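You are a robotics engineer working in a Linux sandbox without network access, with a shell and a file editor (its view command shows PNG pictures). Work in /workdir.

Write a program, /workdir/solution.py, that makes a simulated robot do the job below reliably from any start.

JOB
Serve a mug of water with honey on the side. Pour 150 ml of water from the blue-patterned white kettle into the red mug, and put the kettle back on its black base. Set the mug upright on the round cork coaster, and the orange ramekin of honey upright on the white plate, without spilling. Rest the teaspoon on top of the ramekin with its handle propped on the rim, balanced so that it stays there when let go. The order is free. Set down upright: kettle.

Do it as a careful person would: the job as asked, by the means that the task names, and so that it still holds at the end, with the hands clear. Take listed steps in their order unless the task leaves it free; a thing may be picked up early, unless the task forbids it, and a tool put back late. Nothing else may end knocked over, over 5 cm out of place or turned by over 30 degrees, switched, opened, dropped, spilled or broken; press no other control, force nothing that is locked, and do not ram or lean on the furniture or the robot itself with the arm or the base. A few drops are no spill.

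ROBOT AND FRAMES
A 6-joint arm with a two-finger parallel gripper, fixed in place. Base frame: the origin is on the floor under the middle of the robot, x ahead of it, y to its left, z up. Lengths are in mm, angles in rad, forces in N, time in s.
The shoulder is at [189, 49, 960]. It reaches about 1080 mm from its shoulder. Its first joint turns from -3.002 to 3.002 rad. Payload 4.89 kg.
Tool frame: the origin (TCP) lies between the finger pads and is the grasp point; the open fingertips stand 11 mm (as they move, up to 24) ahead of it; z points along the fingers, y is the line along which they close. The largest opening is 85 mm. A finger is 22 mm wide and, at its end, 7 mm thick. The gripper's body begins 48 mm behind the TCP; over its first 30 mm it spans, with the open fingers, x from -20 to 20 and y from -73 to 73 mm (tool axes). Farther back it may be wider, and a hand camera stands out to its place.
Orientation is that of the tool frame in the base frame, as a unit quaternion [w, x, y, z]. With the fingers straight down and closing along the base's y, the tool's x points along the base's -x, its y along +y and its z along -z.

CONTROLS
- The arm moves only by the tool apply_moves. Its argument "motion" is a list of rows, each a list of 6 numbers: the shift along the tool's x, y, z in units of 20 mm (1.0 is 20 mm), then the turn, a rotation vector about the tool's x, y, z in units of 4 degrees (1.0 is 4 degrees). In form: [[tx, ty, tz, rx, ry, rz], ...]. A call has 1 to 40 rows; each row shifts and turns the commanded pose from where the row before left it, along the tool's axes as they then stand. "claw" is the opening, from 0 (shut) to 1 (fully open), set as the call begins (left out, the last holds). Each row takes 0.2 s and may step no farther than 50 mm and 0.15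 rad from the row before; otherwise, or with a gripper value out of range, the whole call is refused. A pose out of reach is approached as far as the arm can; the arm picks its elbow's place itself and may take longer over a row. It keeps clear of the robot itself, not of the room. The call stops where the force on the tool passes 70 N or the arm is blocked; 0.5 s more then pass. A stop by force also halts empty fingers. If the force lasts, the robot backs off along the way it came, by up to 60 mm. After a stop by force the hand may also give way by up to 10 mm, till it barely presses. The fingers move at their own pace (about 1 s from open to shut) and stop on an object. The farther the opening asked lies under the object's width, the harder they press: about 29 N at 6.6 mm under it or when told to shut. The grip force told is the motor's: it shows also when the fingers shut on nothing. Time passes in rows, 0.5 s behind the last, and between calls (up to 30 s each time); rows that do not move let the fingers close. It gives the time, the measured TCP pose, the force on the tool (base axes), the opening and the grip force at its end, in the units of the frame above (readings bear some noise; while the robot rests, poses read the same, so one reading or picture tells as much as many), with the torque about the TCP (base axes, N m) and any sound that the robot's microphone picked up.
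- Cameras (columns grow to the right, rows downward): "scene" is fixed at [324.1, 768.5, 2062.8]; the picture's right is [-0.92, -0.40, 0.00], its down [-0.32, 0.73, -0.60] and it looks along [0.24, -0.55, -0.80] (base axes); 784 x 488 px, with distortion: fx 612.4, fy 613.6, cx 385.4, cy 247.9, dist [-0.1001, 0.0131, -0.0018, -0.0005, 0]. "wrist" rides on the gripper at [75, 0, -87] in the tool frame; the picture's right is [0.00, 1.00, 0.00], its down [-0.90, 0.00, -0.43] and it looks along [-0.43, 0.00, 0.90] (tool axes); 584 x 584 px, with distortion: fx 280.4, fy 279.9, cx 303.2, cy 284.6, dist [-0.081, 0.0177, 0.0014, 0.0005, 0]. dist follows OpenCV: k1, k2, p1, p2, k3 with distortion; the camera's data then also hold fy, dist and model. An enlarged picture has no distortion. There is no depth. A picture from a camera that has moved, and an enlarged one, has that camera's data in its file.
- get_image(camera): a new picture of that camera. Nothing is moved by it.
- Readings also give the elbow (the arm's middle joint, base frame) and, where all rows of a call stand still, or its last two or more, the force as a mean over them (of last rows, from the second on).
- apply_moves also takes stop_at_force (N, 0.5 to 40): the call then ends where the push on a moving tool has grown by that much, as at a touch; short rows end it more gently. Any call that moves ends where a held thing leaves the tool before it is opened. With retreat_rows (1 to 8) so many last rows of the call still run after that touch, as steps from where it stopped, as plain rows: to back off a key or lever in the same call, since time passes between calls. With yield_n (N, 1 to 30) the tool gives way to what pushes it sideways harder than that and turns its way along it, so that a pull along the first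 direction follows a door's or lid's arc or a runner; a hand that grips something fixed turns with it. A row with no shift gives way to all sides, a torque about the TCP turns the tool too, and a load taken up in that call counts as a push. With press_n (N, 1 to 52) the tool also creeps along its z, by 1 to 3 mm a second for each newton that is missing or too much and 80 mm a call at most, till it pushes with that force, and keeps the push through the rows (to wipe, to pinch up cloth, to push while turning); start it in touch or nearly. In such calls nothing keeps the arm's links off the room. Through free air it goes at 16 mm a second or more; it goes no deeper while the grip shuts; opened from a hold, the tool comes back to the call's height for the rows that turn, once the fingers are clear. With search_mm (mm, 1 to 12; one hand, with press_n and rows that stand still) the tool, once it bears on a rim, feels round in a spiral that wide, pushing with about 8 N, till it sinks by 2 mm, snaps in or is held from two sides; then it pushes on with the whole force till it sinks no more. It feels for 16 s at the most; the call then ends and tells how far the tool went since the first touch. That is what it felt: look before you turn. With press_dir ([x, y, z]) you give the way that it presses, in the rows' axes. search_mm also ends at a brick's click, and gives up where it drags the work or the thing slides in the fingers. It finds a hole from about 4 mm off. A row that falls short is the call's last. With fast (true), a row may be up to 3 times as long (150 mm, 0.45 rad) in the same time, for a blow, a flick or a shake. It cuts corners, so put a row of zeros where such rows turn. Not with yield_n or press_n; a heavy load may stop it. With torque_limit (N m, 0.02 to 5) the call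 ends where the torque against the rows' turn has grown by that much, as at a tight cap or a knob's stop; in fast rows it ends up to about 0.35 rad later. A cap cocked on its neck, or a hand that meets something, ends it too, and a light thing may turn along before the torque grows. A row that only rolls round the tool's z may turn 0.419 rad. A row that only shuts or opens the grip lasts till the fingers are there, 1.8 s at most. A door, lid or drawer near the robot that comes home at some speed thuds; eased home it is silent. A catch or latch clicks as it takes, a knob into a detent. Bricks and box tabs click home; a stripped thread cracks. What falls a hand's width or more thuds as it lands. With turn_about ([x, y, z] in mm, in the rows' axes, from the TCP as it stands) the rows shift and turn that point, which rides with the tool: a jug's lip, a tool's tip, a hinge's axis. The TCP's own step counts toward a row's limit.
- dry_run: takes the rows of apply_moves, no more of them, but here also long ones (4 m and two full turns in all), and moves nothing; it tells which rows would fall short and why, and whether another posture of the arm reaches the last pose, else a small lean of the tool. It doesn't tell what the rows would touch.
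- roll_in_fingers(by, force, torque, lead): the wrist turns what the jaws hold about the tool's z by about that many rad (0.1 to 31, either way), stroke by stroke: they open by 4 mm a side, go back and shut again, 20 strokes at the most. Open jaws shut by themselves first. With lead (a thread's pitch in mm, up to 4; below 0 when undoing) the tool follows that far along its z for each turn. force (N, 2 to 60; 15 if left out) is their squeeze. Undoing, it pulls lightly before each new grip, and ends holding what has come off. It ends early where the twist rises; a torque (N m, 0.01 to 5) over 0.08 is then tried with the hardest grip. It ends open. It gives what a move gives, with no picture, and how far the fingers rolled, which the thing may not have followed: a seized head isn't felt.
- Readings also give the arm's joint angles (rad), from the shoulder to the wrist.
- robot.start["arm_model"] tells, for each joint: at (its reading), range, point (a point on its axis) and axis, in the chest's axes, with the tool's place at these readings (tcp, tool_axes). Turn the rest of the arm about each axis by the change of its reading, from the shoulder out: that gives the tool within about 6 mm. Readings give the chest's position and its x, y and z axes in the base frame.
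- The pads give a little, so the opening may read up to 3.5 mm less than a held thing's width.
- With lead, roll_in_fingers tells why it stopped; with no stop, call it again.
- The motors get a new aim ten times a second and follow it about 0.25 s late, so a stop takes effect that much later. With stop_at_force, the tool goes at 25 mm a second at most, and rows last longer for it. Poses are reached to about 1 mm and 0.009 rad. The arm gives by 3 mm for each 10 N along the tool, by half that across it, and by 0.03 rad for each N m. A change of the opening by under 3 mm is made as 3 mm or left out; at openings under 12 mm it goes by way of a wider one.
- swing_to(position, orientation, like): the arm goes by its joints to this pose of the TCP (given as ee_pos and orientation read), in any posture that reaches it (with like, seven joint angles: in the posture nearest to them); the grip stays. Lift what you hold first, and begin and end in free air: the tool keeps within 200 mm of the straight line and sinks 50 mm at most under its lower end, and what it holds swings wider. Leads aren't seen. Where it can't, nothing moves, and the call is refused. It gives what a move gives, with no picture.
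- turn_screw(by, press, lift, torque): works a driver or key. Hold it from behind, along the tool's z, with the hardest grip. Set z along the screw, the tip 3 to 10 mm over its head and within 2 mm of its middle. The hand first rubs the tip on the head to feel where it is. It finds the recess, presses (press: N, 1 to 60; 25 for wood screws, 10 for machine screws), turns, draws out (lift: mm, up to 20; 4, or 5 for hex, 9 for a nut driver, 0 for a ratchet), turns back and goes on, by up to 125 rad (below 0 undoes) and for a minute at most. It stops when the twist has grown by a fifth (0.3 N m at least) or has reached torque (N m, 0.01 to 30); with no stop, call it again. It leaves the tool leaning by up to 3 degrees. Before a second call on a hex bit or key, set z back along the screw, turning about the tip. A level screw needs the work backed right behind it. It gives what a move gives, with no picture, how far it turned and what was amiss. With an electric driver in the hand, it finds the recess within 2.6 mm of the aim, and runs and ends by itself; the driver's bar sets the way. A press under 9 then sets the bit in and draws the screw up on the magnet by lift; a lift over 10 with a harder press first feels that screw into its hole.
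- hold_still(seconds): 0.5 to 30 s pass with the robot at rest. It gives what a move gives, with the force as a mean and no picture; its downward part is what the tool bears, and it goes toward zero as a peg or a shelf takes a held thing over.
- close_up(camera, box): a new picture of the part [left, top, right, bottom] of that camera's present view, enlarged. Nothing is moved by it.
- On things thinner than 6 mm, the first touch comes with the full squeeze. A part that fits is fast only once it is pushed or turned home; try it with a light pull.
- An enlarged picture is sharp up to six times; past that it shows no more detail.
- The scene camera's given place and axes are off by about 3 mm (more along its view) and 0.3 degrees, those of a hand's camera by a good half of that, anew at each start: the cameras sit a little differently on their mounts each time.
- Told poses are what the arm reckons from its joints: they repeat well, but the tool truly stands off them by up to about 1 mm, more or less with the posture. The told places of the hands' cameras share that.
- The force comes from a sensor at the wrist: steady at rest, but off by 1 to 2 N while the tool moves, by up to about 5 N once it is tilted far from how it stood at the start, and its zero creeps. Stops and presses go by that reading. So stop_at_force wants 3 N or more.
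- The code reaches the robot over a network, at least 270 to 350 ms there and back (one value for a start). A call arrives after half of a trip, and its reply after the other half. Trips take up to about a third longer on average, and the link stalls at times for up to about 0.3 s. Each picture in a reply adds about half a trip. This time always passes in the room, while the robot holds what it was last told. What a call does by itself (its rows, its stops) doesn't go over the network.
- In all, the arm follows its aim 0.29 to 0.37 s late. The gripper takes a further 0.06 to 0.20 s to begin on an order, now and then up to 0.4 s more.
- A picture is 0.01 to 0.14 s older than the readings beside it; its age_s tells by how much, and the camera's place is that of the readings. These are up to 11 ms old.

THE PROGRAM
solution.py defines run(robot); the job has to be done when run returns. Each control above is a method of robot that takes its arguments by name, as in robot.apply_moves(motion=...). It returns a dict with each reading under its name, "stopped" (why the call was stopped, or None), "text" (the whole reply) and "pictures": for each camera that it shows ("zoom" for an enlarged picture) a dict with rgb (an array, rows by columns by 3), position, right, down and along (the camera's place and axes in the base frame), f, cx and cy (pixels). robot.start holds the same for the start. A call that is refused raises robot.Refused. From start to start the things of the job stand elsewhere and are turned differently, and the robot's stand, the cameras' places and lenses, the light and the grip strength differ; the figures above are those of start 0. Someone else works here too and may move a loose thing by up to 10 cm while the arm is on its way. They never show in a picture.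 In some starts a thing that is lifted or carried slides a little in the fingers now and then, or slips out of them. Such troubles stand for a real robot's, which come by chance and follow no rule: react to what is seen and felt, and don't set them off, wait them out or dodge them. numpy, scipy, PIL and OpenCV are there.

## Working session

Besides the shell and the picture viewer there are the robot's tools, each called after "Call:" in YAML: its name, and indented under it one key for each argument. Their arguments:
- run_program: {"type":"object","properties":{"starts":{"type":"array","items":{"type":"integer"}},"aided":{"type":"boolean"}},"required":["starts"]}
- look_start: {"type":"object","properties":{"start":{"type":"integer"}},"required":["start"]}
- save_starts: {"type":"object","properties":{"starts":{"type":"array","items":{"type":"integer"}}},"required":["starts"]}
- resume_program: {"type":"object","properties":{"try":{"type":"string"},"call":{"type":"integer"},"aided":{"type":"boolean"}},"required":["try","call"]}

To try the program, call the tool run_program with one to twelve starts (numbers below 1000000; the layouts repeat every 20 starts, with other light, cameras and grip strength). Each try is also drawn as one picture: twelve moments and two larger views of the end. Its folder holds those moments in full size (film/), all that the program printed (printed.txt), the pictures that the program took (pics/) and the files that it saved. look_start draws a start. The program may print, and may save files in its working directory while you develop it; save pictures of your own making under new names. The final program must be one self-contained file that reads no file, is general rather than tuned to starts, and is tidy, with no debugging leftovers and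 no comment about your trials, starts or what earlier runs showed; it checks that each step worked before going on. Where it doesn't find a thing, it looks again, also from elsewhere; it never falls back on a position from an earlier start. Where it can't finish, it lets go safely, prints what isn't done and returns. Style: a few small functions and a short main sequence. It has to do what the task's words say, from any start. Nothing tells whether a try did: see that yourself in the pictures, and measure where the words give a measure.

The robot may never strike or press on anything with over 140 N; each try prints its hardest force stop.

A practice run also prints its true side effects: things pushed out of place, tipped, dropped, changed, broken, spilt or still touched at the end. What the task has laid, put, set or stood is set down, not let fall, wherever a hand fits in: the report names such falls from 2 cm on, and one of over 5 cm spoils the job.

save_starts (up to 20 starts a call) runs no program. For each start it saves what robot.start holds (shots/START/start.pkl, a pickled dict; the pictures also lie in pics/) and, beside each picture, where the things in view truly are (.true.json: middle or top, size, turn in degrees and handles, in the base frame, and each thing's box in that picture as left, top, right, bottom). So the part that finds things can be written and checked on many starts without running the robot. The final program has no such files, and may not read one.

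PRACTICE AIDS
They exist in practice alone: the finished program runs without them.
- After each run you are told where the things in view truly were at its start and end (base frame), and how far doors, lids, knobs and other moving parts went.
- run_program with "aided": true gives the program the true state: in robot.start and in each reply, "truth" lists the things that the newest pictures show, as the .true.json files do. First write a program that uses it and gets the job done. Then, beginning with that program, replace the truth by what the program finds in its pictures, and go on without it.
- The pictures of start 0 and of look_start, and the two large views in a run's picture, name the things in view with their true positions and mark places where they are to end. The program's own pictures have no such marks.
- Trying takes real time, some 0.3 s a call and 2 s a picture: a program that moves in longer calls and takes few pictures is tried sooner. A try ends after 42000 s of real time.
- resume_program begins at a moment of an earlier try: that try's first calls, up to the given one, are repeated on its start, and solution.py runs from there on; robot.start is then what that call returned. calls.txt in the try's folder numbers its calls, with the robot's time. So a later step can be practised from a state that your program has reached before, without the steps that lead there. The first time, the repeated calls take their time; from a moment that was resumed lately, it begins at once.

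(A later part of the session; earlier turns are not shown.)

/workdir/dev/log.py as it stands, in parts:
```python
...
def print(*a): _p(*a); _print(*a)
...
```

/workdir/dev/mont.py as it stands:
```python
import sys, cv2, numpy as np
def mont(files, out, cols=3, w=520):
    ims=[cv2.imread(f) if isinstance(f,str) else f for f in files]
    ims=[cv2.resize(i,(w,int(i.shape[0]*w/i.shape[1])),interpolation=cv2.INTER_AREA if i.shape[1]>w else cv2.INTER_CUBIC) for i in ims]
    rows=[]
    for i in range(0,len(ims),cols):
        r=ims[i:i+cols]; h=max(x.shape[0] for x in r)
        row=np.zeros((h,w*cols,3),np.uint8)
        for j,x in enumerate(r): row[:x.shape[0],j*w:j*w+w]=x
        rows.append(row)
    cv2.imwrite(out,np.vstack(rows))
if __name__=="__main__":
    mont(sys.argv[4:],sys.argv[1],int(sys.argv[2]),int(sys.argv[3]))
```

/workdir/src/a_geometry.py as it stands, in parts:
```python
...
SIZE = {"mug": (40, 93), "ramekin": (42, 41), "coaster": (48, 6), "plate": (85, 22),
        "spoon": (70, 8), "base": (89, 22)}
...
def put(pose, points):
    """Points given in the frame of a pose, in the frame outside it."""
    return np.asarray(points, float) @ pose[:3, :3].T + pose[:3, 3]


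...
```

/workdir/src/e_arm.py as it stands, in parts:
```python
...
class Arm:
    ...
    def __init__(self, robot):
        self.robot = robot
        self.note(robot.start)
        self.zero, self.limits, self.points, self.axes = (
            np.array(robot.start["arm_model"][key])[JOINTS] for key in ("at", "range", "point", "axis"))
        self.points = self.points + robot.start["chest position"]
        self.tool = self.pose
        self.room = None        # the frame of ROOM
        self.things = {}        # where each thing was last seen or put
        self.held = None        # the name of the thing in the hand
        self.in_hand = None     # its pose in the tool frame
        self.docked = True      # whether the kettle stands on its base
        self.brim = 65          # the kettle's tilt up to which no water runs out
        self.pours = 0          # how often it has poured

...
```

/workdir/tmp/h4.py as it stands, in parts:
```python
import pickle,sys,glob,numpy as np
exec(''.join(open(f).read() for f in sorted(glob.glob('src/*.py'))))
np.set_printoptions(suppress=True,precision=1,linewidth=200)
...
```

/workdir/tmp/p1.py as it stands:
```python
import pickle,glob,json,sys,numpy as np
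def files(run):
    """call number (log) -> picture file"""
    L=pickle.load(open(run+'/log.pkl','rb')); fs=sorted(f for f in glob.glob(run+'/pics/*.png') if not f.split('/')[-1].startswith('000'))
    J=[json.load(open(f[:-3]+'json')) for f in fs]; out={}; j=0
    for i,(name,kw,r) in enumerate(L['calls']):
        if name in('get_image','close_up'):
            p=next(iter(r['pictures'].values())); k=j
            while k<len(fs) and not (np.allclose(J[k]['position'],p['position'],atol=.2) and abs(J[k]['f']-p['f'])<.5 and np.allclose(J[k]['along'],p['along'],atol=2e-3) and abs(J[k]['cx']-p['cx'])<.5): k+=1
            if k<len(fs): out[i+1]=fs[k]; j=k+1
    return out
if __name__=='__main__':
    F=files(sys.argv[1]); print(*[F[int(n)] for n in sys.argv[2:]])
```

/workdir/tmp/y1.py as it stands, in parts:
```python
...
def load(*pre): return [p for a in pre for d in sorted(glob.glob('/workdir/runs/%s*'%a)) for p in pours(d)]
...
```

```bash
cd /workdir; grep -n "" runs/025_start1030/log.txt | sed -n '33,175p' | cut -d: -f2- | grep -v "sharp\|load" | cut -c1-215 | sed 's/stopped in row \([0-9]*\): the force on the tool changed by as much as was asked; the commanded pose now lies on the row.s line, as far along as the tool got/row \1/'
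```

```text
 44  86.3 == take_kettle wall 177 []
 47  91.0 kettle [1069.9   70.2  933. ] tilt 0.6 pitch -0.6 beta 1.0 tcp [-509.8 -111.3  201.4] phi -90.2 psi 89.2 lean 30.7 gap 30.0 agree 0.92 
 47  91.0 spot_kettle (array([1069.9,   70.2,  931. ]), np.float64(37.0))
 51 105.3 kettle [1071.2   71.3  928.6] tilt 0.0 pitch 0.0 beta 37.0 tcp [-127.5   96.5  118.3] phi 55.4 psi 2.2 lean 1.0 gap 54.0 agree 0.96 
 53 110.5     apply_moves  None [970.3, 3.2, 1046.8] F [-1.0, 1.4, -1.2] gap 54.0 0.0 []
 54 112.8     apply_moves  None [969.1, 2.2, 1044.8] F [-4.0, -1.4, -1.1] gap 36.0 19.6 []
 56 116.5 kettle [1063.6   70.1  971.5] tilt 4.1 pitch 4.1 beta 39.2 tcp [-123.     6.   113.6] phi 49.6 psi -0.2 lean -0.2 gap 39.6 agree 0.91 
 58 122.3 kettle [ 917.4   51.1 1041.9] tilt 20.4 pitch 20.4 beta 55.0 tcp [-123.1    6.3  112. ] phi 48.7 psi -1.7 lean -0.9 gap 40.0 agree 0.92 
 58 122.3 == pour wall 272 []
 58 122.3 == tilt_over_mug wall 272 []
 58 122.3 == peek wall 272 ['mug']
 61 135.4 kettle [ 473.4  455.1 1051. ] tilt 20.2 pitch 20.2 beta 121.9 tcp [-123.1    7.2  112.1] phi 48.6 psi -2.1 lean -0.3 gap 40.4 agree 0.90 
 62 135.4 spot mug 130 score 0.89 [738.9 403.1 915. ] 
 65 147.3 kettle [ 802.   219.8 1082.5] tilt 19.5 pitch 19.5 beta 106.0 tcp [-123.1    7.1  112.8] phi 48.8 psi -0.9 lean 0.2 gap 40.4 agree 0.91 
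 67 152.6 kettle [ 804.3  191.9 1103.2] tilt 38.1 pitch 38.1 beta 105.6 tcp [-123.4    7.6  111.8] phi 48.3 psi -1.2 lean -0.2 gap 40.4 agree 0.92 
 69 157.0 kettle [ 806.7  187.8 1108.4] tilt 46.7 pitch 46.7 beta 105.8 tcp [-123.8    6.6  112.4] phi 48.9 psi -0.6 lean 0.3 gap 40.4 agree 0.91 
 71 161.7 kettle [ 802.4  196.  1089.3] tilt 51.0 pitch 51.0 beta 105.2 tcp [-123.9    7.4  113.3] phi 53.7 psi -0.5 lean -0.1 gap 37.2 agree 0.92 
 73 165.9 kettle [ 800.   199.4 1075.6] tilt 54.5 pitch 54.5 beta 105.3 tcp [-124.4    8.2  114.4] phi 59.1 psi -1.5 lean -0.9 gap 34.0 agree 0.95 
 75 169.7 kettle [ 799.1  199.  1068.5] tilt 57.1 pitch 57.1 beta 105.2 tcp [-124.6    8.8  116.7] phi 65.6 psi -2.2 lean -1.3 gap 30.8 agree 0.97 
 77 173.6 kettle [ 802.   199.2 1068.3] tilt 57.6 pitch 57.6 beta 105.4 tcp [-125.5    9.1  117.9] phi 71.3 psi -1.5 lean -0.1 gap 28.0 agree 0.98 
 79 177.2 kettle [ 804.   194.6 1068.6] tilt 58.9 pitch 58.9 beta 105.5 tcp [-125.2    8.9  118. ] phi 73.7 psi -0.7 lean 0.1 gap 27.2 agree 0.98 
 81 181.1 kettle [ 801.6  196.5 1068.6] tilt 58.3 pitch 58.3 beta 105.8 tcp [-125.7    9.3  118.6] phi 77.4 psi -1.7 lean -0.1 gap 26.0 agree 0.98 
 83 184.8 kettle [ 803.4  199.8 1068.8] tilt 57.3 pitch 57.3 beta 105.5 tcp [-125.5    8.4  120.2] phi 82.2 psi -0.3 lean 0.3 gap 24.4 agree 0.99 
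 85 188.6 kettle [ 800.2  202.6 1067. ] tilt 56.2 pitch 56.2 beta 105.2 tcp [-126.     9.2  121.7] phi 88.5 psi -1.1 lean -0.1 gap 22.0 agree 0.99 
 87 192.2 kettle [ 799.7  203.  1067. ] tilt 55.9 pitch 55.8 beta 105.3 tcp [-125.2    9.5  121.5] phi 94.3 psi -1.7 lean -1.0 gap 19.6 agree 0.99 
 89 196.2 kettle [ 802.2  206.5 1066.4] tilt 54.8 pitch 54.8 beta 106.2 tcp [-124.7    8.6  124. ] phi 102.5 psi -1.2 lean 0.5 gap 17.2 agree 0.99 
 91 200.0 kettle [ 803.8  195.2 1069.5] tilt 58.9 pitch 58.9 beta 105.3 tcp [-124.6    8.6  124.6] phi 104.7 psi -0.7 lean -0.1 gap 16.0 agree 0.99 
 93 203.7 kettle [ 809.4  186.5 1071.5] tilt 62.3 pitch 62.3 beta 105.3 tcp [-124.6    8.5  125.1] phi 105.0 psi 0.2 lean 0.4 gap 15.6 agree 0.99 
 97 209.7 kettle [ 804.9  191.2 1081.6] tilt 68.2 pitch 68.2 beta 105.0 tcp [-124.7    8.7  124.3] phi 105.0 psi -0.7 lean -0.2 gap 15.6 agree 0.99 
101 216.7 kettle [ 802.5  191.8 1088.4] tilt 71.9 pitch 71.9 beta 104.3 tcp [-124.6    9.1  123.9] phi 104.7 psi -1.0 lean -0.8 gap 15.6 agree 0.99 
104 230.5 kettle [ 800.1  194.9 1086.2] tilt 70.5 pitch 70.5 beta 105.1 tcp [-124.8    9.7  124.3] phi 106.1 psi -2.3 lean -0.5 gap 15.6 agree 0.99 
104 230.5 BRIM 70.97
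104 230.5 == return_kettle wall 2749 []
104 230.5 == tilt_back wall 2749 [20.0, 20.0]
106 234.9 kettle [ 798.7  208.1 1074. ] tilt 47.8 pitch 47.8 beta 104.5 tcp [-123.6    9.2  124. ] phi 104.6 psi -0.7 lean -0.8 gap 16.0 agree 0.99 
108 239.1 kettle [ 800.8  195.8 1039.9] tilt 38.9 pitch 38.9 beta 107.0 tcp [-124.5    9.2  126.1] phi 88.0 psi -2.7 lean 0.1 gap 23.6 agree 1.00 
110 243.5 kettle [ 800.8  217.  1036.2] tilt 29.6 pitch 29.6 beta 105.5 tcp [-124.6    8.1  128.1] phi 76.2 psi -0.8 lean 0.0 gap 29.6 agree 0.97 
112 247.2 kettle [ 788.3  235.3 1043.3] tilt 22.4 pitch 22.3 beta 106.8 tcp [-123.8    8.6  129.5] phi 72.2 psi -2.3 lean -0.4 gap 32.4 agree 0.94 
112 247.2 == peek wall 3059 ['base']
115 255.7 kettle [ 575.4  203.3 1026.4] tilt 20.7 pitch 20.6 beta 119.8 tcp [-123.8    9.1  129. ] phi 71.0 psi -3.4 lean -1.3 gap 32.8 agree 0.95 
116 255.7 spot base 130 score 0.41 [1056.2   73.4  915. ] 
119 263.7 kettle [ 608.9  327.2 1026.7] tilt 19.6 pitch 19.6 beta 104.4 tcp [-124.     8.6  129.5] phi 71.6 psi -2.8 lean -0.7 gap 33.2 agree 0.95 
120 263.7 spot base 130 score 0.43 [1057.1   76.3  915. ] 
123 274.9 kettle [967.1  44.9 996. ] tilt 21.3 pitch 21.2 beta 63.3 tcp [-123.9    8.6  128.8] phi 70.0 psi -2.9 lean -1.4 gap 33.2 agree 0.94 
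123 274.9 == tilt_back wall 3512 [0.0, 0.0]
125 278.8 kettle [983.8  74.1 987.4] tilt 1.4 pitch -1.4 beta 64.6 tcp [-123.4    8.4  129.8] phi 70.5 psi -3.5 lean -1.6 gap 33.2 agree 0.96 
127 283.6 kettle [1056.2   74.9  953.8] tilt 0.8 pitch -0.6 beta 64.8 tcp [-123.5    8.6  128.8] phi 70.1 psi -3.9 lean -1.9 gap 33.6 agree 0.96 
127 283.6 == set_down wall 3679 []
128 289.1     apply_moves STOP row 14 [997.1, -36.8, 1056.2] F [-0.7, 0.
131 295.1 kettle [1066.1   69.7  928.1] tilt 0.2 pitch -0.0 beta 59.2 tcp [-127.7   76.3  126.1] phi 69.7 psi 1.5 lean -1.7 gap 54.0 agree 0.96 
131 295.1 Trouble: the kettle does not stand on its base
133 303.0 == take_kettle wall 4051 []
136 306.3 kettle [1064.6   67.5  932.7] tilt 0.2 pitch -0.2 beta 22.9 tcp [-509.7   88.7  199.5] phi -89.5 psi 66.5 lean 30.1 gap 54.0 agree 0.99 
136 306.3 spot_kettle (array([1064.6,   67.5,  931. ]), np.float64(58.9))
140 319.2 kettle [1066.3   69.6  929. ] tilt 0.1 pitch -0.1 beta 58.9 tcp [-124.    97.8  117.4] phi 55.0 psi 0.3 lean 0.1 gap 54.0 agree 0.95 
142 324.3     apply_moves  None [998.0, -31.9, 1046.3] F [-1.3, 2.7, -0.9] gap 54.0 0.0 []
143 326.8     apply_moves  None [997.4, -32.7, 1045.0] F [-3.9, 0.0, -0.9] gap 36.4 19.8 []
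145 331.4 kettle [1061.5   67.3  973.6] tilt 2.7 pitch 2.7 beta 60.6 tcp [-122.     6.6  114.1] phi 51.2 psi -1.4 lean 0.1 gap 39.6 agree 0.92 
147 336.8 kettle [ 923.5   40.7 1044. ] tilt 20.6 pitch 20.5 beta 75.6 tcp [-123.1    6.7  112.7] phi 50.3 psi -1.7 lean -0.2 gap 39.6 agree 0.90 
147 336.8 == return_kettle wall 4721 []
147 336.8 == tilt_back wall 4721 [20.0, 20.0]
147 336.8 == peek wall 4721 ['base']
150 346.6 kettle [ 734.3  218.1 1045.8] tilt 20.5 pitch 20.5 beta 103.3 tcp [-122.5    7.3  113.1] phi 50.0 psi -1.6 lean 0.2 gap 40.0 agree 0.91 
151 346.6 spot base 130 score 0.43 [1061.2   74.9  915. ] 
154 358.4 kettle [961.4  51.6 994.6] tilt 20.9 pitch 20.9 beta 37.5 tcp [-123.3    7.   113.2] phi 49.4 psi -0.0 lean 0.5 gap 40.4 agree 0.92 
154 358.4 == tilt_back wall 5096 [0.0, 0.0]
156 362.9 kettle [985.8  72.9 985.3] tilt 0.8 pitch -0.3 beta 37.8 tcp [-123.4    7.3  112.2] phi 48.1 psi -0.9 lean -0.3 gap 40.4 agree 0.93 
158 368.1 kettle [1058.2   74.9  954.1] tilt 1.0 pitch -1.0 beta 37.9 tcp [-123.4    6.7  113.1] phi 48.4 psi -0.7 lean -0.1 gap 40.8 agree 0.93 
160 371.4 kettle [1057.    72.9  951.2] tilt 0.2 pitch -0.2 beta 37.4 tcp [-123.3    6.8  113.2] phi 48.5 psi -0.3 lean -0.0 gap 40.8 agree 0.93 
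160 371.4 == set_down wall 5291 []
161 376.6     apply_moves STOP row 11 [953.4, 2.3, 1048.2] F [-2.0, -1.0
164 382.6 kettle [1054.8   68.8  933.9] tilt 2.1 pitch 1.9 beta 34.4 tcp [-126.7   74.3  108.2] phi 46.3 psi 2.6 lean -1.0 gap 54.0 agree 0.96 
166 391.1 == bring_mug wall 5545 []
168 393.7 spot coaster 140 score 0.66 [591.5 216.8 915. ] 
170 397.0 spot mug 140 score 0.99 [746.1 402.9 915. ] 
170 397.0 == measure wall 5618 []
173 399.0 spot mug 8 score 1.00 [745.7 403.1 915. ] 
173 399.0 WATER 52.0 view 58.0
173 399.0 The mug holds 52 ml
173 399.0 == take_kettle wall 5648 []
176 403.8 kettle [1056.2   68.1  937.1] tilt 1.9 pitch 1.9 beta 357.9 tcp [-498.7 -137.5  173. ] phi -90.7 psi 92.4 lean 28.1 gap 54.0 agree 0.90 
176 403.8 spot_kettle (array([1056.2,   68.1,  931. ]), np.float64(34.0))
180 417.7 kettle [1054.3   67.7  933.4] tilt 2.6 pitch 2.5 beta 33.5 tcp [-124.8   96.1  106. ] phi 52.3 psi 0.5 lean -1.1 gap 54.0 agree 0.94 
182 423.0     apply_moves  None [949.4, 5.3, 1046.6] F [-1.5, 0.8, -1.8] gap 54.0 0.0 []
183 425.3     apply_moves  None [949.3, 5.6, 1045.9] F [0.1, 2.8, -1.7] gap 32.0 20.0 []
185 429.9 kettle [1047.7   57.6  974. ] tilt 5.7 pitch 5.7 beta 32.1 tcp [-123.     8.8  107.2] phi 48.2 psi 1.3 lean -0.7 gap 36.4 agree 0.94 
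187 435.3 kettle [ 901.5   40.3 1043.8] tilt 20.7 pitch 20.7 beta 47.9 tcp [-123.6    8.5  105.4] phi 47.2 psi -0.4 lean -1.6 gap 36.4 agree 0.95 
187 435.3 == pour wall 6060 [75.3]
187 435.3 == tilt_over_mug wall 6060 []
187 435.3 == peek wall 6060 ['mug']
190 448.1 kettle [ 493.2  519.7 1058. ] tilt 20.2 pitch 20.2 beta 105.1 tcp [-123.5    8.9  105.8] phi 46.8 psi -0.2 lean -1.9 gap 36.8 agree 0.95 
191 448.1 spot mug 130 score 0.84 [739.5 404.4 915. ] 
194 459.2 kettle [ 792.3  215.  1083.3] tilt 20.5 pitch 20.5 beta 105.1 tcp [-123.3    9.6  105.2] phi 46.4 psi -1.2 lean -2.0 gap 36.8 agree 0.95 
196 463.4 kettle [ 798.9  192.5 1103.9] tilt 37.4 pitch 37.4 beta 105.3 tcp [-123.5    9.9  104. ] phi 46.5 psi -1.4 lean -2.1 gap 36.8 agree 0.96 
198 467.3 kettle [ 803.   182.4 1110.2] tilt 47.3 pitch 47.3 beta 104.0 tcp [-123.6   10.   104.3] phi 45.9 psi -1.1 lean -2.0 gap 36.8 agree 0.95 
200 471.0 kettle [ 800.4  194.2 1087.9] tilt 52.5 pitch 52.5 beta 103.6 tcp [-123.7    9.9  105.3] phi 49.5 psi -0.3 lean -1.9 gap 34.4 agree 0.95 
202 474.9 kettle [ 795.1  196.1 1074.7] tilt 55.6 pitch 55.6 beta 103.6 tcp [-123.9   10.7  107. ] phi 55.7 psi -0.6 lean -2.2 gap 31.2 agree 0.97 
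204 478.6 kettle [ 790.8  201.  1070.5] tilt 57.7 pitch 57.7 beta 103.0 tcp [-124.9   10.6  108.8] phi 62.6 psi -0.3 lean -2.4 gap 27.6 agree 0.98 
206 482.4 kettle [ 794.9  209.1 1071.5] tilt 58.0 pitch 58.0 beta 103.6 tcp [-125.5   11.3  110.8] phi 71.1 psi 0.1 lean -1.5 gap 23.6 agree 0.99 
208 486.3 kettle [ 792.8  195.2 1078.6] tilt 65.6 pitch 65.6 beta 103.2 tcp [-125.5   10.6  109.6] phi 72.5 psi -0.1 lean -2.0 gap 22.4 agree 0.99 
210 489.5 kettle [ 794.5  195.5 1079.9] tilt 66.0 pitch 66.0 beta 103.5 tcp [-125.8   10.6  107.9] phi 74.2 psi -0.0 lean -2.1 gap 22.0 agree 0.99 
214 495.0 kettle [ 788.4  221.  1083.7] tilt 64.4 pitch 64.4 beta 103.0 tcp [-126.8   10.9  109.6] phi 84.3 psi 0.3 lean -1.9 gap 19.6 agree 1.00 
218 502.1 kettle [ 792.6  203.9 1091.2] tilt 71.0 pitch 71.0 beta 102.5 tcp [-127.7   11.   109.9] phi 86.7 psi 0.3 lean -2.4 gap 19.2 agree 0.99 
```

```bash
cd /workdir; cat > tmp/h9.py <<'EOF'
import pickle,sys,glob,numpy as np
exec(''.join(open(f).read() for f in sorted(glob.glob('src/*.py'))))
np.set_printoptions(suppress=True,precision=1,linewidth=200)
for want in ('base','mug'):
  for r in sorted(glob.glob('runs/02[35]*/log.pkl')):
    L=pickle.load(open(r,'rb')); row=[]; ref=None
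    for n,name,near,reach,grey,o,score in L['views']:
        if name!=want or reach!=130: continue
        if want=='mug' or ref is None or '023' in r: ref=near
        p=next(iter(L['calls'][n-1][2]['pictures'].values())); eye=np.array(p['position']); d=put(ref,(0,0,SIZE[name][1]))-eye
        el=np.degrees(np.arctan2(-d[2],norm(d[:2]))); u=d[:2]/norm(d[:2])
        if o is None: row.append('el%.0f None %.2f'%(el,score)); continue
        e=(o-ref)[:2,3]; row.append('el%.0f %+.0f/%+.0f (%.2f)'%(el,e@u,u[0]*e[1]-u[1]*e[0],score))
    print(want,r[5:18],' | '.join(row))
EOF
python3 tmp/h9.py; for r in runs/02[35]*; do echo -n "${r:5} "; grep -A3 "== set_down" $r/log.txt | grep " kettle \[" | sed -E 's/.*kettle \[ *([0-9.]+) +([-0-9.]+) +([0-9.]+) *\] tilt ([0-9.]+).*/(\1,\2,\3 t\4)/' | tr '\n' ' '; echo; done
```

```text
base 023_start1000 el44 -1/+5 (0.53) | el43 +1/+3 (0.53)
base 023_start1001 el42 -1/+1 (0.50) | el43 -3/+0 (0.50)
base 023_start1002 el44 -0/+0 (0.65) | el43 -1/+1 (0.65)
base 023_start1006 el44 +1/+0 (0.60) | el43 -0/-1 (0.59)
base 023_start1008 el44 +5/-3 (0.61) | el42 +6/-3 (0.56) | el44 +2/-2 (0.65) | el44 +1/-1 (0.63)
base 023_start1009 el40 -1/-1 (0.53) | el41 -0/-1 (0.55) | el41 +0/-1 (0.55)
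base 023_start1010 el41 -2/+2 (0.43) | el33 -4/+2 (0.41)
base 023_start1011 el42 +0/+3 (0.59) | el43 -2/+3 (0.56)
base 023_start1013 el44 +2/+0 (0.61) | el43 +3/-2 (0.64)
base 023_start1015 el37 -1/-1 (0.55) | el41 -4/+2 (0.60)
base 023_start1017 el42 +1/+1 (0.54) | el42 -1/+1 (0.51) | el42 -3/+4 (0.53)
base 023_start1019 el40 -3/+2 (0.53) | el44 -3/+2 (0.53) | el43 -5/+2 (0.55) | el44 -6/+2 (0.55)
base 025_start1021 el37 +2/+3 (0.59) | el35 +1/+3 (0.57)
base 025_start1023 el38 +5/-1 (0.69) | el38 +4/-1 (0.71)
base 025_start1024 el32 -1/-4 (0.49) | el32 -2/-3 (0.47)
base 025_start1025 el35 -2/-3 (0.63) | el35 -2/-3 (0.61) | el35 -2/-3 (0.62)
base 025_start1027 el38 -5/-0 (0.53) | el40 -4/+0 (0.55)
base 025_start1030 el31 -15/+1 (0.41) | el30 -15/+1 (0.43) | el39 -10/+3 (0.43) | el36 -11/+1 (0.48) | el38 -13/+1 (0.42) | el38 -13/-0 (0.44)
base 025_start1032 el36 +4/+1 (0.65) | el35 +3/+1 (0.61) | el35 +3/+1 (0.60)
base 025_start1033 el37 +5/-1 (0.66) | el38 +5/-1 (0.69)
base 025_start1034 el36 +1/+3 (0.56) | el35 +2/+3 (0.57)
base 025_start1036 el37 -5/+2 (0.62) | el38 -6/+3 (0.60)
base 025_start1037 el36 -7/+1 (0.60) | el36 -6/+1 (0.62) | el34 -7/+1 (0.58)
base 025_start1038 el37 -4/+0 (0.52) | el34 -6/+0 (0.48)
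mug 023_start1000 el38 +1/+4 (0.94) | el38 +1/+5 (0.90)
mug 023_start1001 el38 -2/+1 (0.92) | el38 -2/+1 (0.87)
mug 023_start1002 el36 -1/+2 (0.95) | el36 -1/+2 (0.92)
mug 023_start1006 el37 +3/+1 (0.93) | el37 +3/+1 (0.90)
mug 023_start1008 el37 +8/-3 (0.92) | el37 +9/-3 (0.88) | el38 +8/-3 (0.88) | el38 +9/-3 (0.85)
mug 023_start1009 el36 -0/-1 (0.84) | el36 +0/-1 (0.83) | el37 -0/-1 (0.80)
mug 023_start1010 el40 +1/-2 (0.89)
mug 023_start1011 el39 +2/+6 (0.95) | el40 +2/+6 (0.93)
mug 023_start1013 el38 -1/+6 (0.93) | el38 -0/+6 (0.89)
mug 023_start1015 el35 -4/+1 (0.94) | el37 -5/+2 (0.95)
mug 023_start1017 el40 -1/+2 (0.97) | el40 -1/+2 (0.96) | el39 -1/+2 (0.91)
mug 023_start1019 el36 -3/+5 (0.95) | el38 -3/+5 (0.97) | el37 -3/+5 (0.93) | el38 -3/+5 (0.96)
mug 025_start1021 el37 +5/+0 (0.86) | el37 +5/+1 (0.82)
mug 025_start1023 el39 +3/-2 (0.94) | el38 +3/-2 (0.92)
mug 025_start1024 el37 -2/-2 (0.81) | el37 -2/-1 (0.75)
mug 025_start1025 el38 -4/-1 (0.92) | el37 -4/-1 (0.90) | el37 -4/-1 (0.85)
mug 025_start1027 el39 -3/+3 (0.84) | el42 -2/+4 (0.84)
mug 025_start1030 el40 -6/+2 (0.89) | el39 -6/+2 (0.84)
mug 025_start1032 el37 +3/+1 (0.89) | el37 +3/+1 (0.82) | el38 +3/+1 (0.87)
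mug 025_start1033 el37 +3/-4 (0.87) | el37 +3/-4 (0.89)
mug 025_start1034 el38 +2/+4 (0.80) | el37 +2/+4 (0.74)
mug 025_start1036 el38 -3/+4 (0.93) | el39 -2/+4 (0.86)
mug 025_start1037 el38 -4/+1 (0.90) | el38 -4/+1 (0.88) | el37 -4/+1 (0.87)
mug 025_start1038 el38 -3/+2 (0.77) | el37 -3/+2 (0.72)
023_start1000 (1036.,-36.7,931.2 t0.1) (1035.3,-37.8,931.2 t0.0) 
023_start1001 (1072.1,-69.8,931.2 t0.1) (1073.2,-70.6,931.3 t0.1) 
023_start1002 (1070.8,0.2,932.1 t0.2) (1070.5,0.4,932. t0.1) 
023_start1006 (1071.4,-70.1,932.5 t0.2) (1070.4,-69.7,932.2 t0.1) 
023_start1008 (1030.5,-35.2,933.1 t0.1) (1034.5,-36.9,933.1 t0.1) (1035.3,-37.8,933. t0.0) (1039.1,-37.9,934.3 t0.9) 
023_start1009 (1103.6,-35.1,932.1 t0.2) (1102.3,-34.8,932. t0.3) (1103.5,-36.1,932. t0.1) 
023_start1010 
023_start1011 (1039.4,-34.7,932.3 t0.4) (1040.8,-34.9,932. t0.3) 
023_start1013 (1035.9,-32.9,932.9 t0.6) (1035.8,-33.5,932.9 t0.5) 
023_start1015 (1108.4,33.3,931.4 t0.2) (1108.7,34.,931.9 t0.1) 
023_start1017 (1037.1,-35.9,931.9 t0.6) (1037.9,-37.7,931.6 t0.2) (1038.2,-38.,931.4 t0.1) 
023_start1019 (1107.4,37.9,930.5 t0.2) (1109.9,37.7,930.1 t0.2) (1110.7,38.4,930.1 t0.2) (1113.8,37.8,930.4 t0.3) 
025_start1021 (1069.6,-73.7,931.9 t0.1) (1069.5,-72.9,932.2 t0.2) 
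025_start1023 (1029.3,38.6,931.9 t0.3) (1032.4,36.6,932.4 t0.1) 
025_start1024 (1101.5,-31.6,932.4 t0.3) (1099.3,-32.6,932.7 t0.3) 
025_start1025 (1104.8,-32.6,931.6 t0.3) (1103.1,-33.1,931.4 t0.1) (1103.6,-34.7,931.4 t0.2) 
025_start1027 (1106.3,-33.5,932.2 t0.4) (1105.7,-32.9,931.9 t0.3) 
025_start1030 (1066.1,69.7,928.1 t0.2) (1054.8,68.8,933.9 t2.1) (1063.3,65.5,929.9 t0.7) (1063.9,65.8,929.5 t0.3) (1063.,64.6,929.9 t0.2) 
025_start1032 (1104.5,-33.9,929.9 t0.3) (1104.7,-32.,930.1 t0.2) (1109.,-35.9,930. t0.3) 
025_start1033 (1028.5,-32.6,932.3 t0.2) (1031.5,-34.8,932.2 t0.1) 
025_start1034 (1109.2,34.6,932.6 t0.1) (1109.5,36.6,933.2 t0.4) 
025_start1036 (1107.8,-34.5,930. t0.2) (1110.5,-36.2,930. t0.3) 
025_start1037 (1034.1,-35.6,929.2 t0.3) (1039.1,-37.7,929.8 t0.2) (1037.1,-36.3,929.5 t0.1) 
025_start1038 (1071.1,-72.2,932.6 t0.0) (1069.1,-70.5,932.1 t0.1) 
```

```bash
cd /workdir; python3 dev/mont.py tmp/a.png 3 584 $(python3 tmp/p1.py runs/025_start1030 116 120 151 62 131 164)
```

```text
(no output)
```

```bash
cd /workdir; wc -l src/*; cat src/a_geometry* src/b_vision*
```

```text
  101 src/a_geometry.py
  135 src/b_vision.py
   39 src/c_spoon.py
  106 src/d_kettle_vision.py
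  179 src/e_arm.py
  103 src/f_find.py
  134 src/g_carry.py
  229 src/h_pour.py
   63 src/z_main.py
 1089 total
"""Serve a mug of water with honey on the side.

Lengths are in mm and angles in degrees. A pose is a 4 x 4 matrix in the robot's base frame.
A thing's own frame has its origin under its middle; x points to the spout, or to the spoon's bowl.
"""
from itertools import product

import cv2
import numpy as np
from numpy.linalg import inv, norm
from scipy.optimize import least_squares
from scipy.spatial.transform import Rotation

COUNTER = 915
FIRST_JOINT = (60, 0)
WANTED_ML = 150

# Radius and height of each thing, and the height at which it bears another.
SIZE = {"mug": (40, 93), "ramekin": (42, 41), "coaster": (48, 6), "plate": (85, 22),
        "spoon": (70, 8), "base": (89, 22)}
SEAT = {"coaster": 6, "plate": 5, "base": 16, "ramekin": 41}
MUG_DEPTH, ML_PER_MM = 89.3, 4.14


class Trouble(Exception):
    """A step did not work."""


# ---------------------------------------------------------------- geometry

def shift(x, y, z):
    pose = np.eye(4)
    pose[:3, 3] = x, y, z
    return pose


def spin(axis, degrees):
    pose = np.eye(4)
    pose[:3, :3] = Rotation.from_euler(axis, degrees, degrees=True).as_matrix()
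    return pose


def nudged(pose, pivot, by):
    """The pose shifted along its own axes, and turned by a rotation vector about one of its points."""
    nudge = shift(*np.add(pivot, by[:3]))
    nudge[:3, :3] = Rotation.from_rotvec(by[3:], degrees=True).as_matrix()
    return pose @ nudge @ shift(*np.negative(pivot))


def put(pose, points):
    """Points given in the frame of a pose, in the frame outside it."""
    return np.asarray(points, float) @ pose[:3, :3].T + pose[:3, 3]


def bearing(vector):
    return np.degrees(np.arctan2(vector[1], vector[0]))


def raised(pose, height):
    return shift(0, 0, height) @ pose


def apart(one, other):
    """The level distance between two poses."""
    return norm(one[:2, 3] - other[:2, 3])


def outward(pose):
    """The bearing of a pose from the robot's first joint."""
    return bearing(pose[:2, 3] - FIRST_JOINT)


def tilt_of(pose):
    return np.degrees(np.arccos(min(1.0, pose[2, 2])))


def circle(radius, z, count):
    angles = np.arange(count) * 2 * np.pi / count
    return np.c_[radius * np.cos(angles), radius * np.sin(angles), np.full(count, z)]


def in_steps(poses, length, degrees):
    """The way through the poses, without the first, in steps of at most this length and turn.

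    The turn about the vertical is kept apart from the rest, so that what is level at both ends stays level.
    """
    for start, end in zip(poses, poses[1:]):
        way = end[:3, 3] - start[:3, 3]
        _, _, z, w = Rotation.from_matrix((end @ inv(start))[:3, :3]).as_quat(canonical=True)
        yaw = 2 * bearing([w, z])
        rest = Rotation.from_matrix((spin("z", -yaw) @ end @ inv(start))[:3, :3]).as_rotvec(degrees=True)
        count = int(max(norm(way) / length, norm([yaw, *rest]) / degrees)) + 1
        for part in np.arange(1, count + 1) / count:
            turn = spin("z", part * yaw) @ nudged(np.eye(4), (0, 0, 0), (0, 0, 0, *(part * rest)))
            yield shift(*(start[:3, 3] + part * way)) @ turn @ shift(*-start[:3, 3]) @ start


def ramp(value, low, high):
    return np.clip((value - low) / (high - low), 0, 1)


# ---------------------------------------------------------------- pictures

class View:
    """A picture with its camera. Colours are logarithms, relative to the picture's usual grey."""

    def __init__(self, picture, robot=None, grey=None):
        self.robot = robot
        self.eye = np.array(picture["position"], float)
        self.axes = np.array([picture["right"], picture["down"], picture["along"]], float)
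        self.focal = np.array([picture["f"], picture.get("fy", picture["f"])])
        self.middle = np.array([picture["cx"], picture["cy"]])
        self.lens = np.array(picture.get("dist", np.zeros(5)), float)
        rgb = np.log(picture["rgb"].astype(np.float32) + 4)
        colour = np.dstack([rgb[..., 0] - rgb[..., 1], rgb[..., 1] - rgb[..., 2], rgb[..., 1]])
        lit = colour[..., 2] > np.percentile(colour[..., 2], 80) - 0.8
        self.grey = np.median(colour[lit], axis=0) if grey is None else grey
        self.colour = colour - self.grey

    def enlarged(self, point, radius):
        """A new picture of the part around a point, from the hand's camera as it still stands."""
        size = self.colour.shape[1::-1]
        half = min(1.2 * radius * self.focal[0] / norm(point - self.eye), min(size) / 2)
        middle = np.clip(self.pixels(point), half, np.subtract(size, half))
        box = np.r_[middle - half, middle + half].astype(int).tolist()
        return View(self.robot.close_up(camera="wrist", box=box)["pictures"]["zoom"], grey=self.grey)

    def pixels(self, points):
        x, y, depth = np.moveaxis((points - self.eye) @ self.axes.T, -1, 0)
        x, y = (np.clip(v / np.maximum(depth, 1), -1.6, 1.6) for v in (x, y))
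        k1, k2, p1, p2, k3 = self.lens
        r2 = x * x + y * y
        gain = 1 + r2 * (k1 + r2 * (k2 + r2 * k3))
        bent = np.stack([x * gain + 2 * p1 * x * y + p2 * (r2 + 2 * x * x),
                         y * gain + 2 * p2 * x * y + p1 * (r2 + 2 * y * y)], axis=-1)
        return bent * self.focal + self.middle

    def rays(self, pixels):
        if not len(pixels):
            return np.zeros((0, 3))
        flat = ((pixels - self.middle) / self.focal).reshape(-1, 1, 2)
        flat = cv2.undistortPoints(flat, np.eye(3), self.lens).reshape(-1, 2)
        rays = np.c_[flat, np.ones(len(flat))] @ self.axes
        return rays / norm(rays, axis=1, keepdims=True)

    def sample(self, points, grain):
        """Red over green, green over blue and brightness at a grid of points; NaN out of view."""
        distance = norm(points.reshape(-1, 3).mean(axis=0) - self.eye)
        smooth = cv2.GaussianBlur(self.colour, (0, 0), max(0.3, 0.5 * grain * self.focal[0] / distance))
        seen = cv2.remap(smooth, self.pixels(points).astype(np.float32), None, cv2.INTER_LINEAR,
                         borderValue=(np.nan,) * 3)
        return np.moveaxis(seen, -1, 0)

    def from_above(self, centre, z, cells, grain):
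        """The level plane at height z as a map: rows run along y, columns along x."""
        offsets = np.arange(-cells, cells + 1) * grain
        x, y = np.meshgrid(centre[0] + offsets, centre[1] + offsets)
        return self.sample(np.dstack([x, y, np.full_like(x, z)]), grain)


def mug_rim(rg, gb, light, at):
    red = rg - gb
    return ramp(at(red, 38.5) - at(red, 33.5), 0.06, 0.25) * ramp(at(red, 38.5), 0.05, 0.2)


def ramekin_rim(rg, gb, light, at):
    warm = rg + gb
    honey = cv2.dilate(np.nan_to_num(ramp(gb - rg, 0.25, 0.45)), np.ones((9, 9)))
    return ramp(at(rg, 39.5) - at(rg, 34.5), 0.03, 0.2) * ramp(at(warm, 39.5), 0.1, 0.4) * at(honey, 18).max(axis=0)


def coaster_edge(rg, gb, light, at):
    cork = ramp(np.hypot(rg - 0.24, gb - 0.34), 0.2, 0.09)
    return at(cork, 46) * at(cork, 41) * ramp(at(gb, 46) - at(gb, 50), 0.03, 0.25)


def plate_band(rg, gb, light, at):
    line = np.minimum(at(light, 73.5), at(light, 81.5)) - at(light, 77.5)
    return np.maximum(ramp(line, 0.03, 0.25), 0.5 * ramp(at(light, 82) - at(light, 88), 0.1, 0.3)) \
        * ramp(at(light, 68), -0.1, 0.1) * ramp(at(rg, 68), 0.15, 0.08)


def base_edge(rg, gb, light, at):
    return ramp(at(light, 91) - at(light, 87), 0.1, 0.8) * ramp(at(light, 80), -0.6, -0.9)


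OUTLINE = {"mug": mug_rim, "ramekin": ramekin_rim, "coaster": coaster_edge, "plate": plate_band, "base": base_edge}


def best_circle(view, kind, near, reach, grain):
    """The place with the most of the thing's outline around it, and the share of the outline seen."""
    cells, border = int(reach / grain), int(95 / grain)
    width = 2 * cells + 1

    def at(image, radius):
        corners = np.rint(circle(radius / grain, 0, 48)).astype(int) + border
        return np.stack([image[y:y + width, x:x + width] for x, y, _ in corners])

    colours = view.from_above(near, near[2] + SIZE[kind][1], cells + border, grain)
    score = np.nan_to_num(OUTLINE[kind](*colours, at)).mean(axis=0)
    row, column = np.unravel_index(score.argmax(), score.shape)
    rows, columns = np.nonzero(score >= 0.92 * score.max())
    peak = np.hypot(rows - row, columns - column) * grain < 5
    place = near + grain * np.array([columns[peak].mean() - cells, rows[peak].mean() - cells, 0])
    return shift(*place), score.max()


def mug_turn(view, mug):
    """The bearing of the mug's handle: where there is most red beside the mug; else behind it."""
    turns = bearing(mug[:3, 3] - view.eye) + np.arange(0, 360, 10)
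    points = np.array([put(mug @ spin("z", turn), [(52, 0, 80), (62, 0, 78), (70, 0, 70), (76, 0, 58)])
                       for turn in turns])
    rg, gb, _ = view.sample(points, 2)
    ways = np.linspace(points, view.eye, 120) - mug[:3, 3]
    by_body = ((norm(ways[..., :2], axis=-1) < 44) & (ways[..., 2] < 96)).any(axis=0)
    beyond = np.linspace(points, 2 * points - view.eye, 120) - mug[:3, 3]
    by_body |= ((norm(beyond[..., :2], axis=-1) < 44) & (beyond[..., 2] > 0)).any(axis=0)
    red = ((rg - gb > 0.15) & (rg > 0.3) & ~by_body).sum(axis=1)
    red = 2 * red + np.roll(red, 1) + np.roll(red, -1)
    return turns[red.argmax()]


def water_in(view, mug):
    """The water in the mug in ml, from the blue-grey band on its far wall; 0 if none is seen."""
    depths = np.arange(-10, 92, 0.25)
    far = shift(*mug[:3, 3]) @ spin("z", bearing(mug[:3, 3] - view.eye))
    wall = np.stack([put(far @ spin("z", turn), [(36.4, 0, 93 - depth) for depth in depths])
                     for turn in range(-36, 37, 2)], axis=1)
    rg, gb, _ = np.median(np.nan_to_num(view.sample(wall, 0.5)), axis=2)
    step = np.r_[-np.ones(8), 0, np.ones(8)] / 8
    rim = depths[np.convolve(rg, step, "same")[:80].argmax()]
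    band = np.convolve(rg + gb, step, "same") * (depths > rim + 8) * (depths < 88)
    water = ML_PER_MM * (MUG_DEPTH - depths[band.argmax()] + rim)
    return water if band.max() > np.interp(water, [40, 120], [0.025, 0.05]) else 0      # shallow water is faint
```

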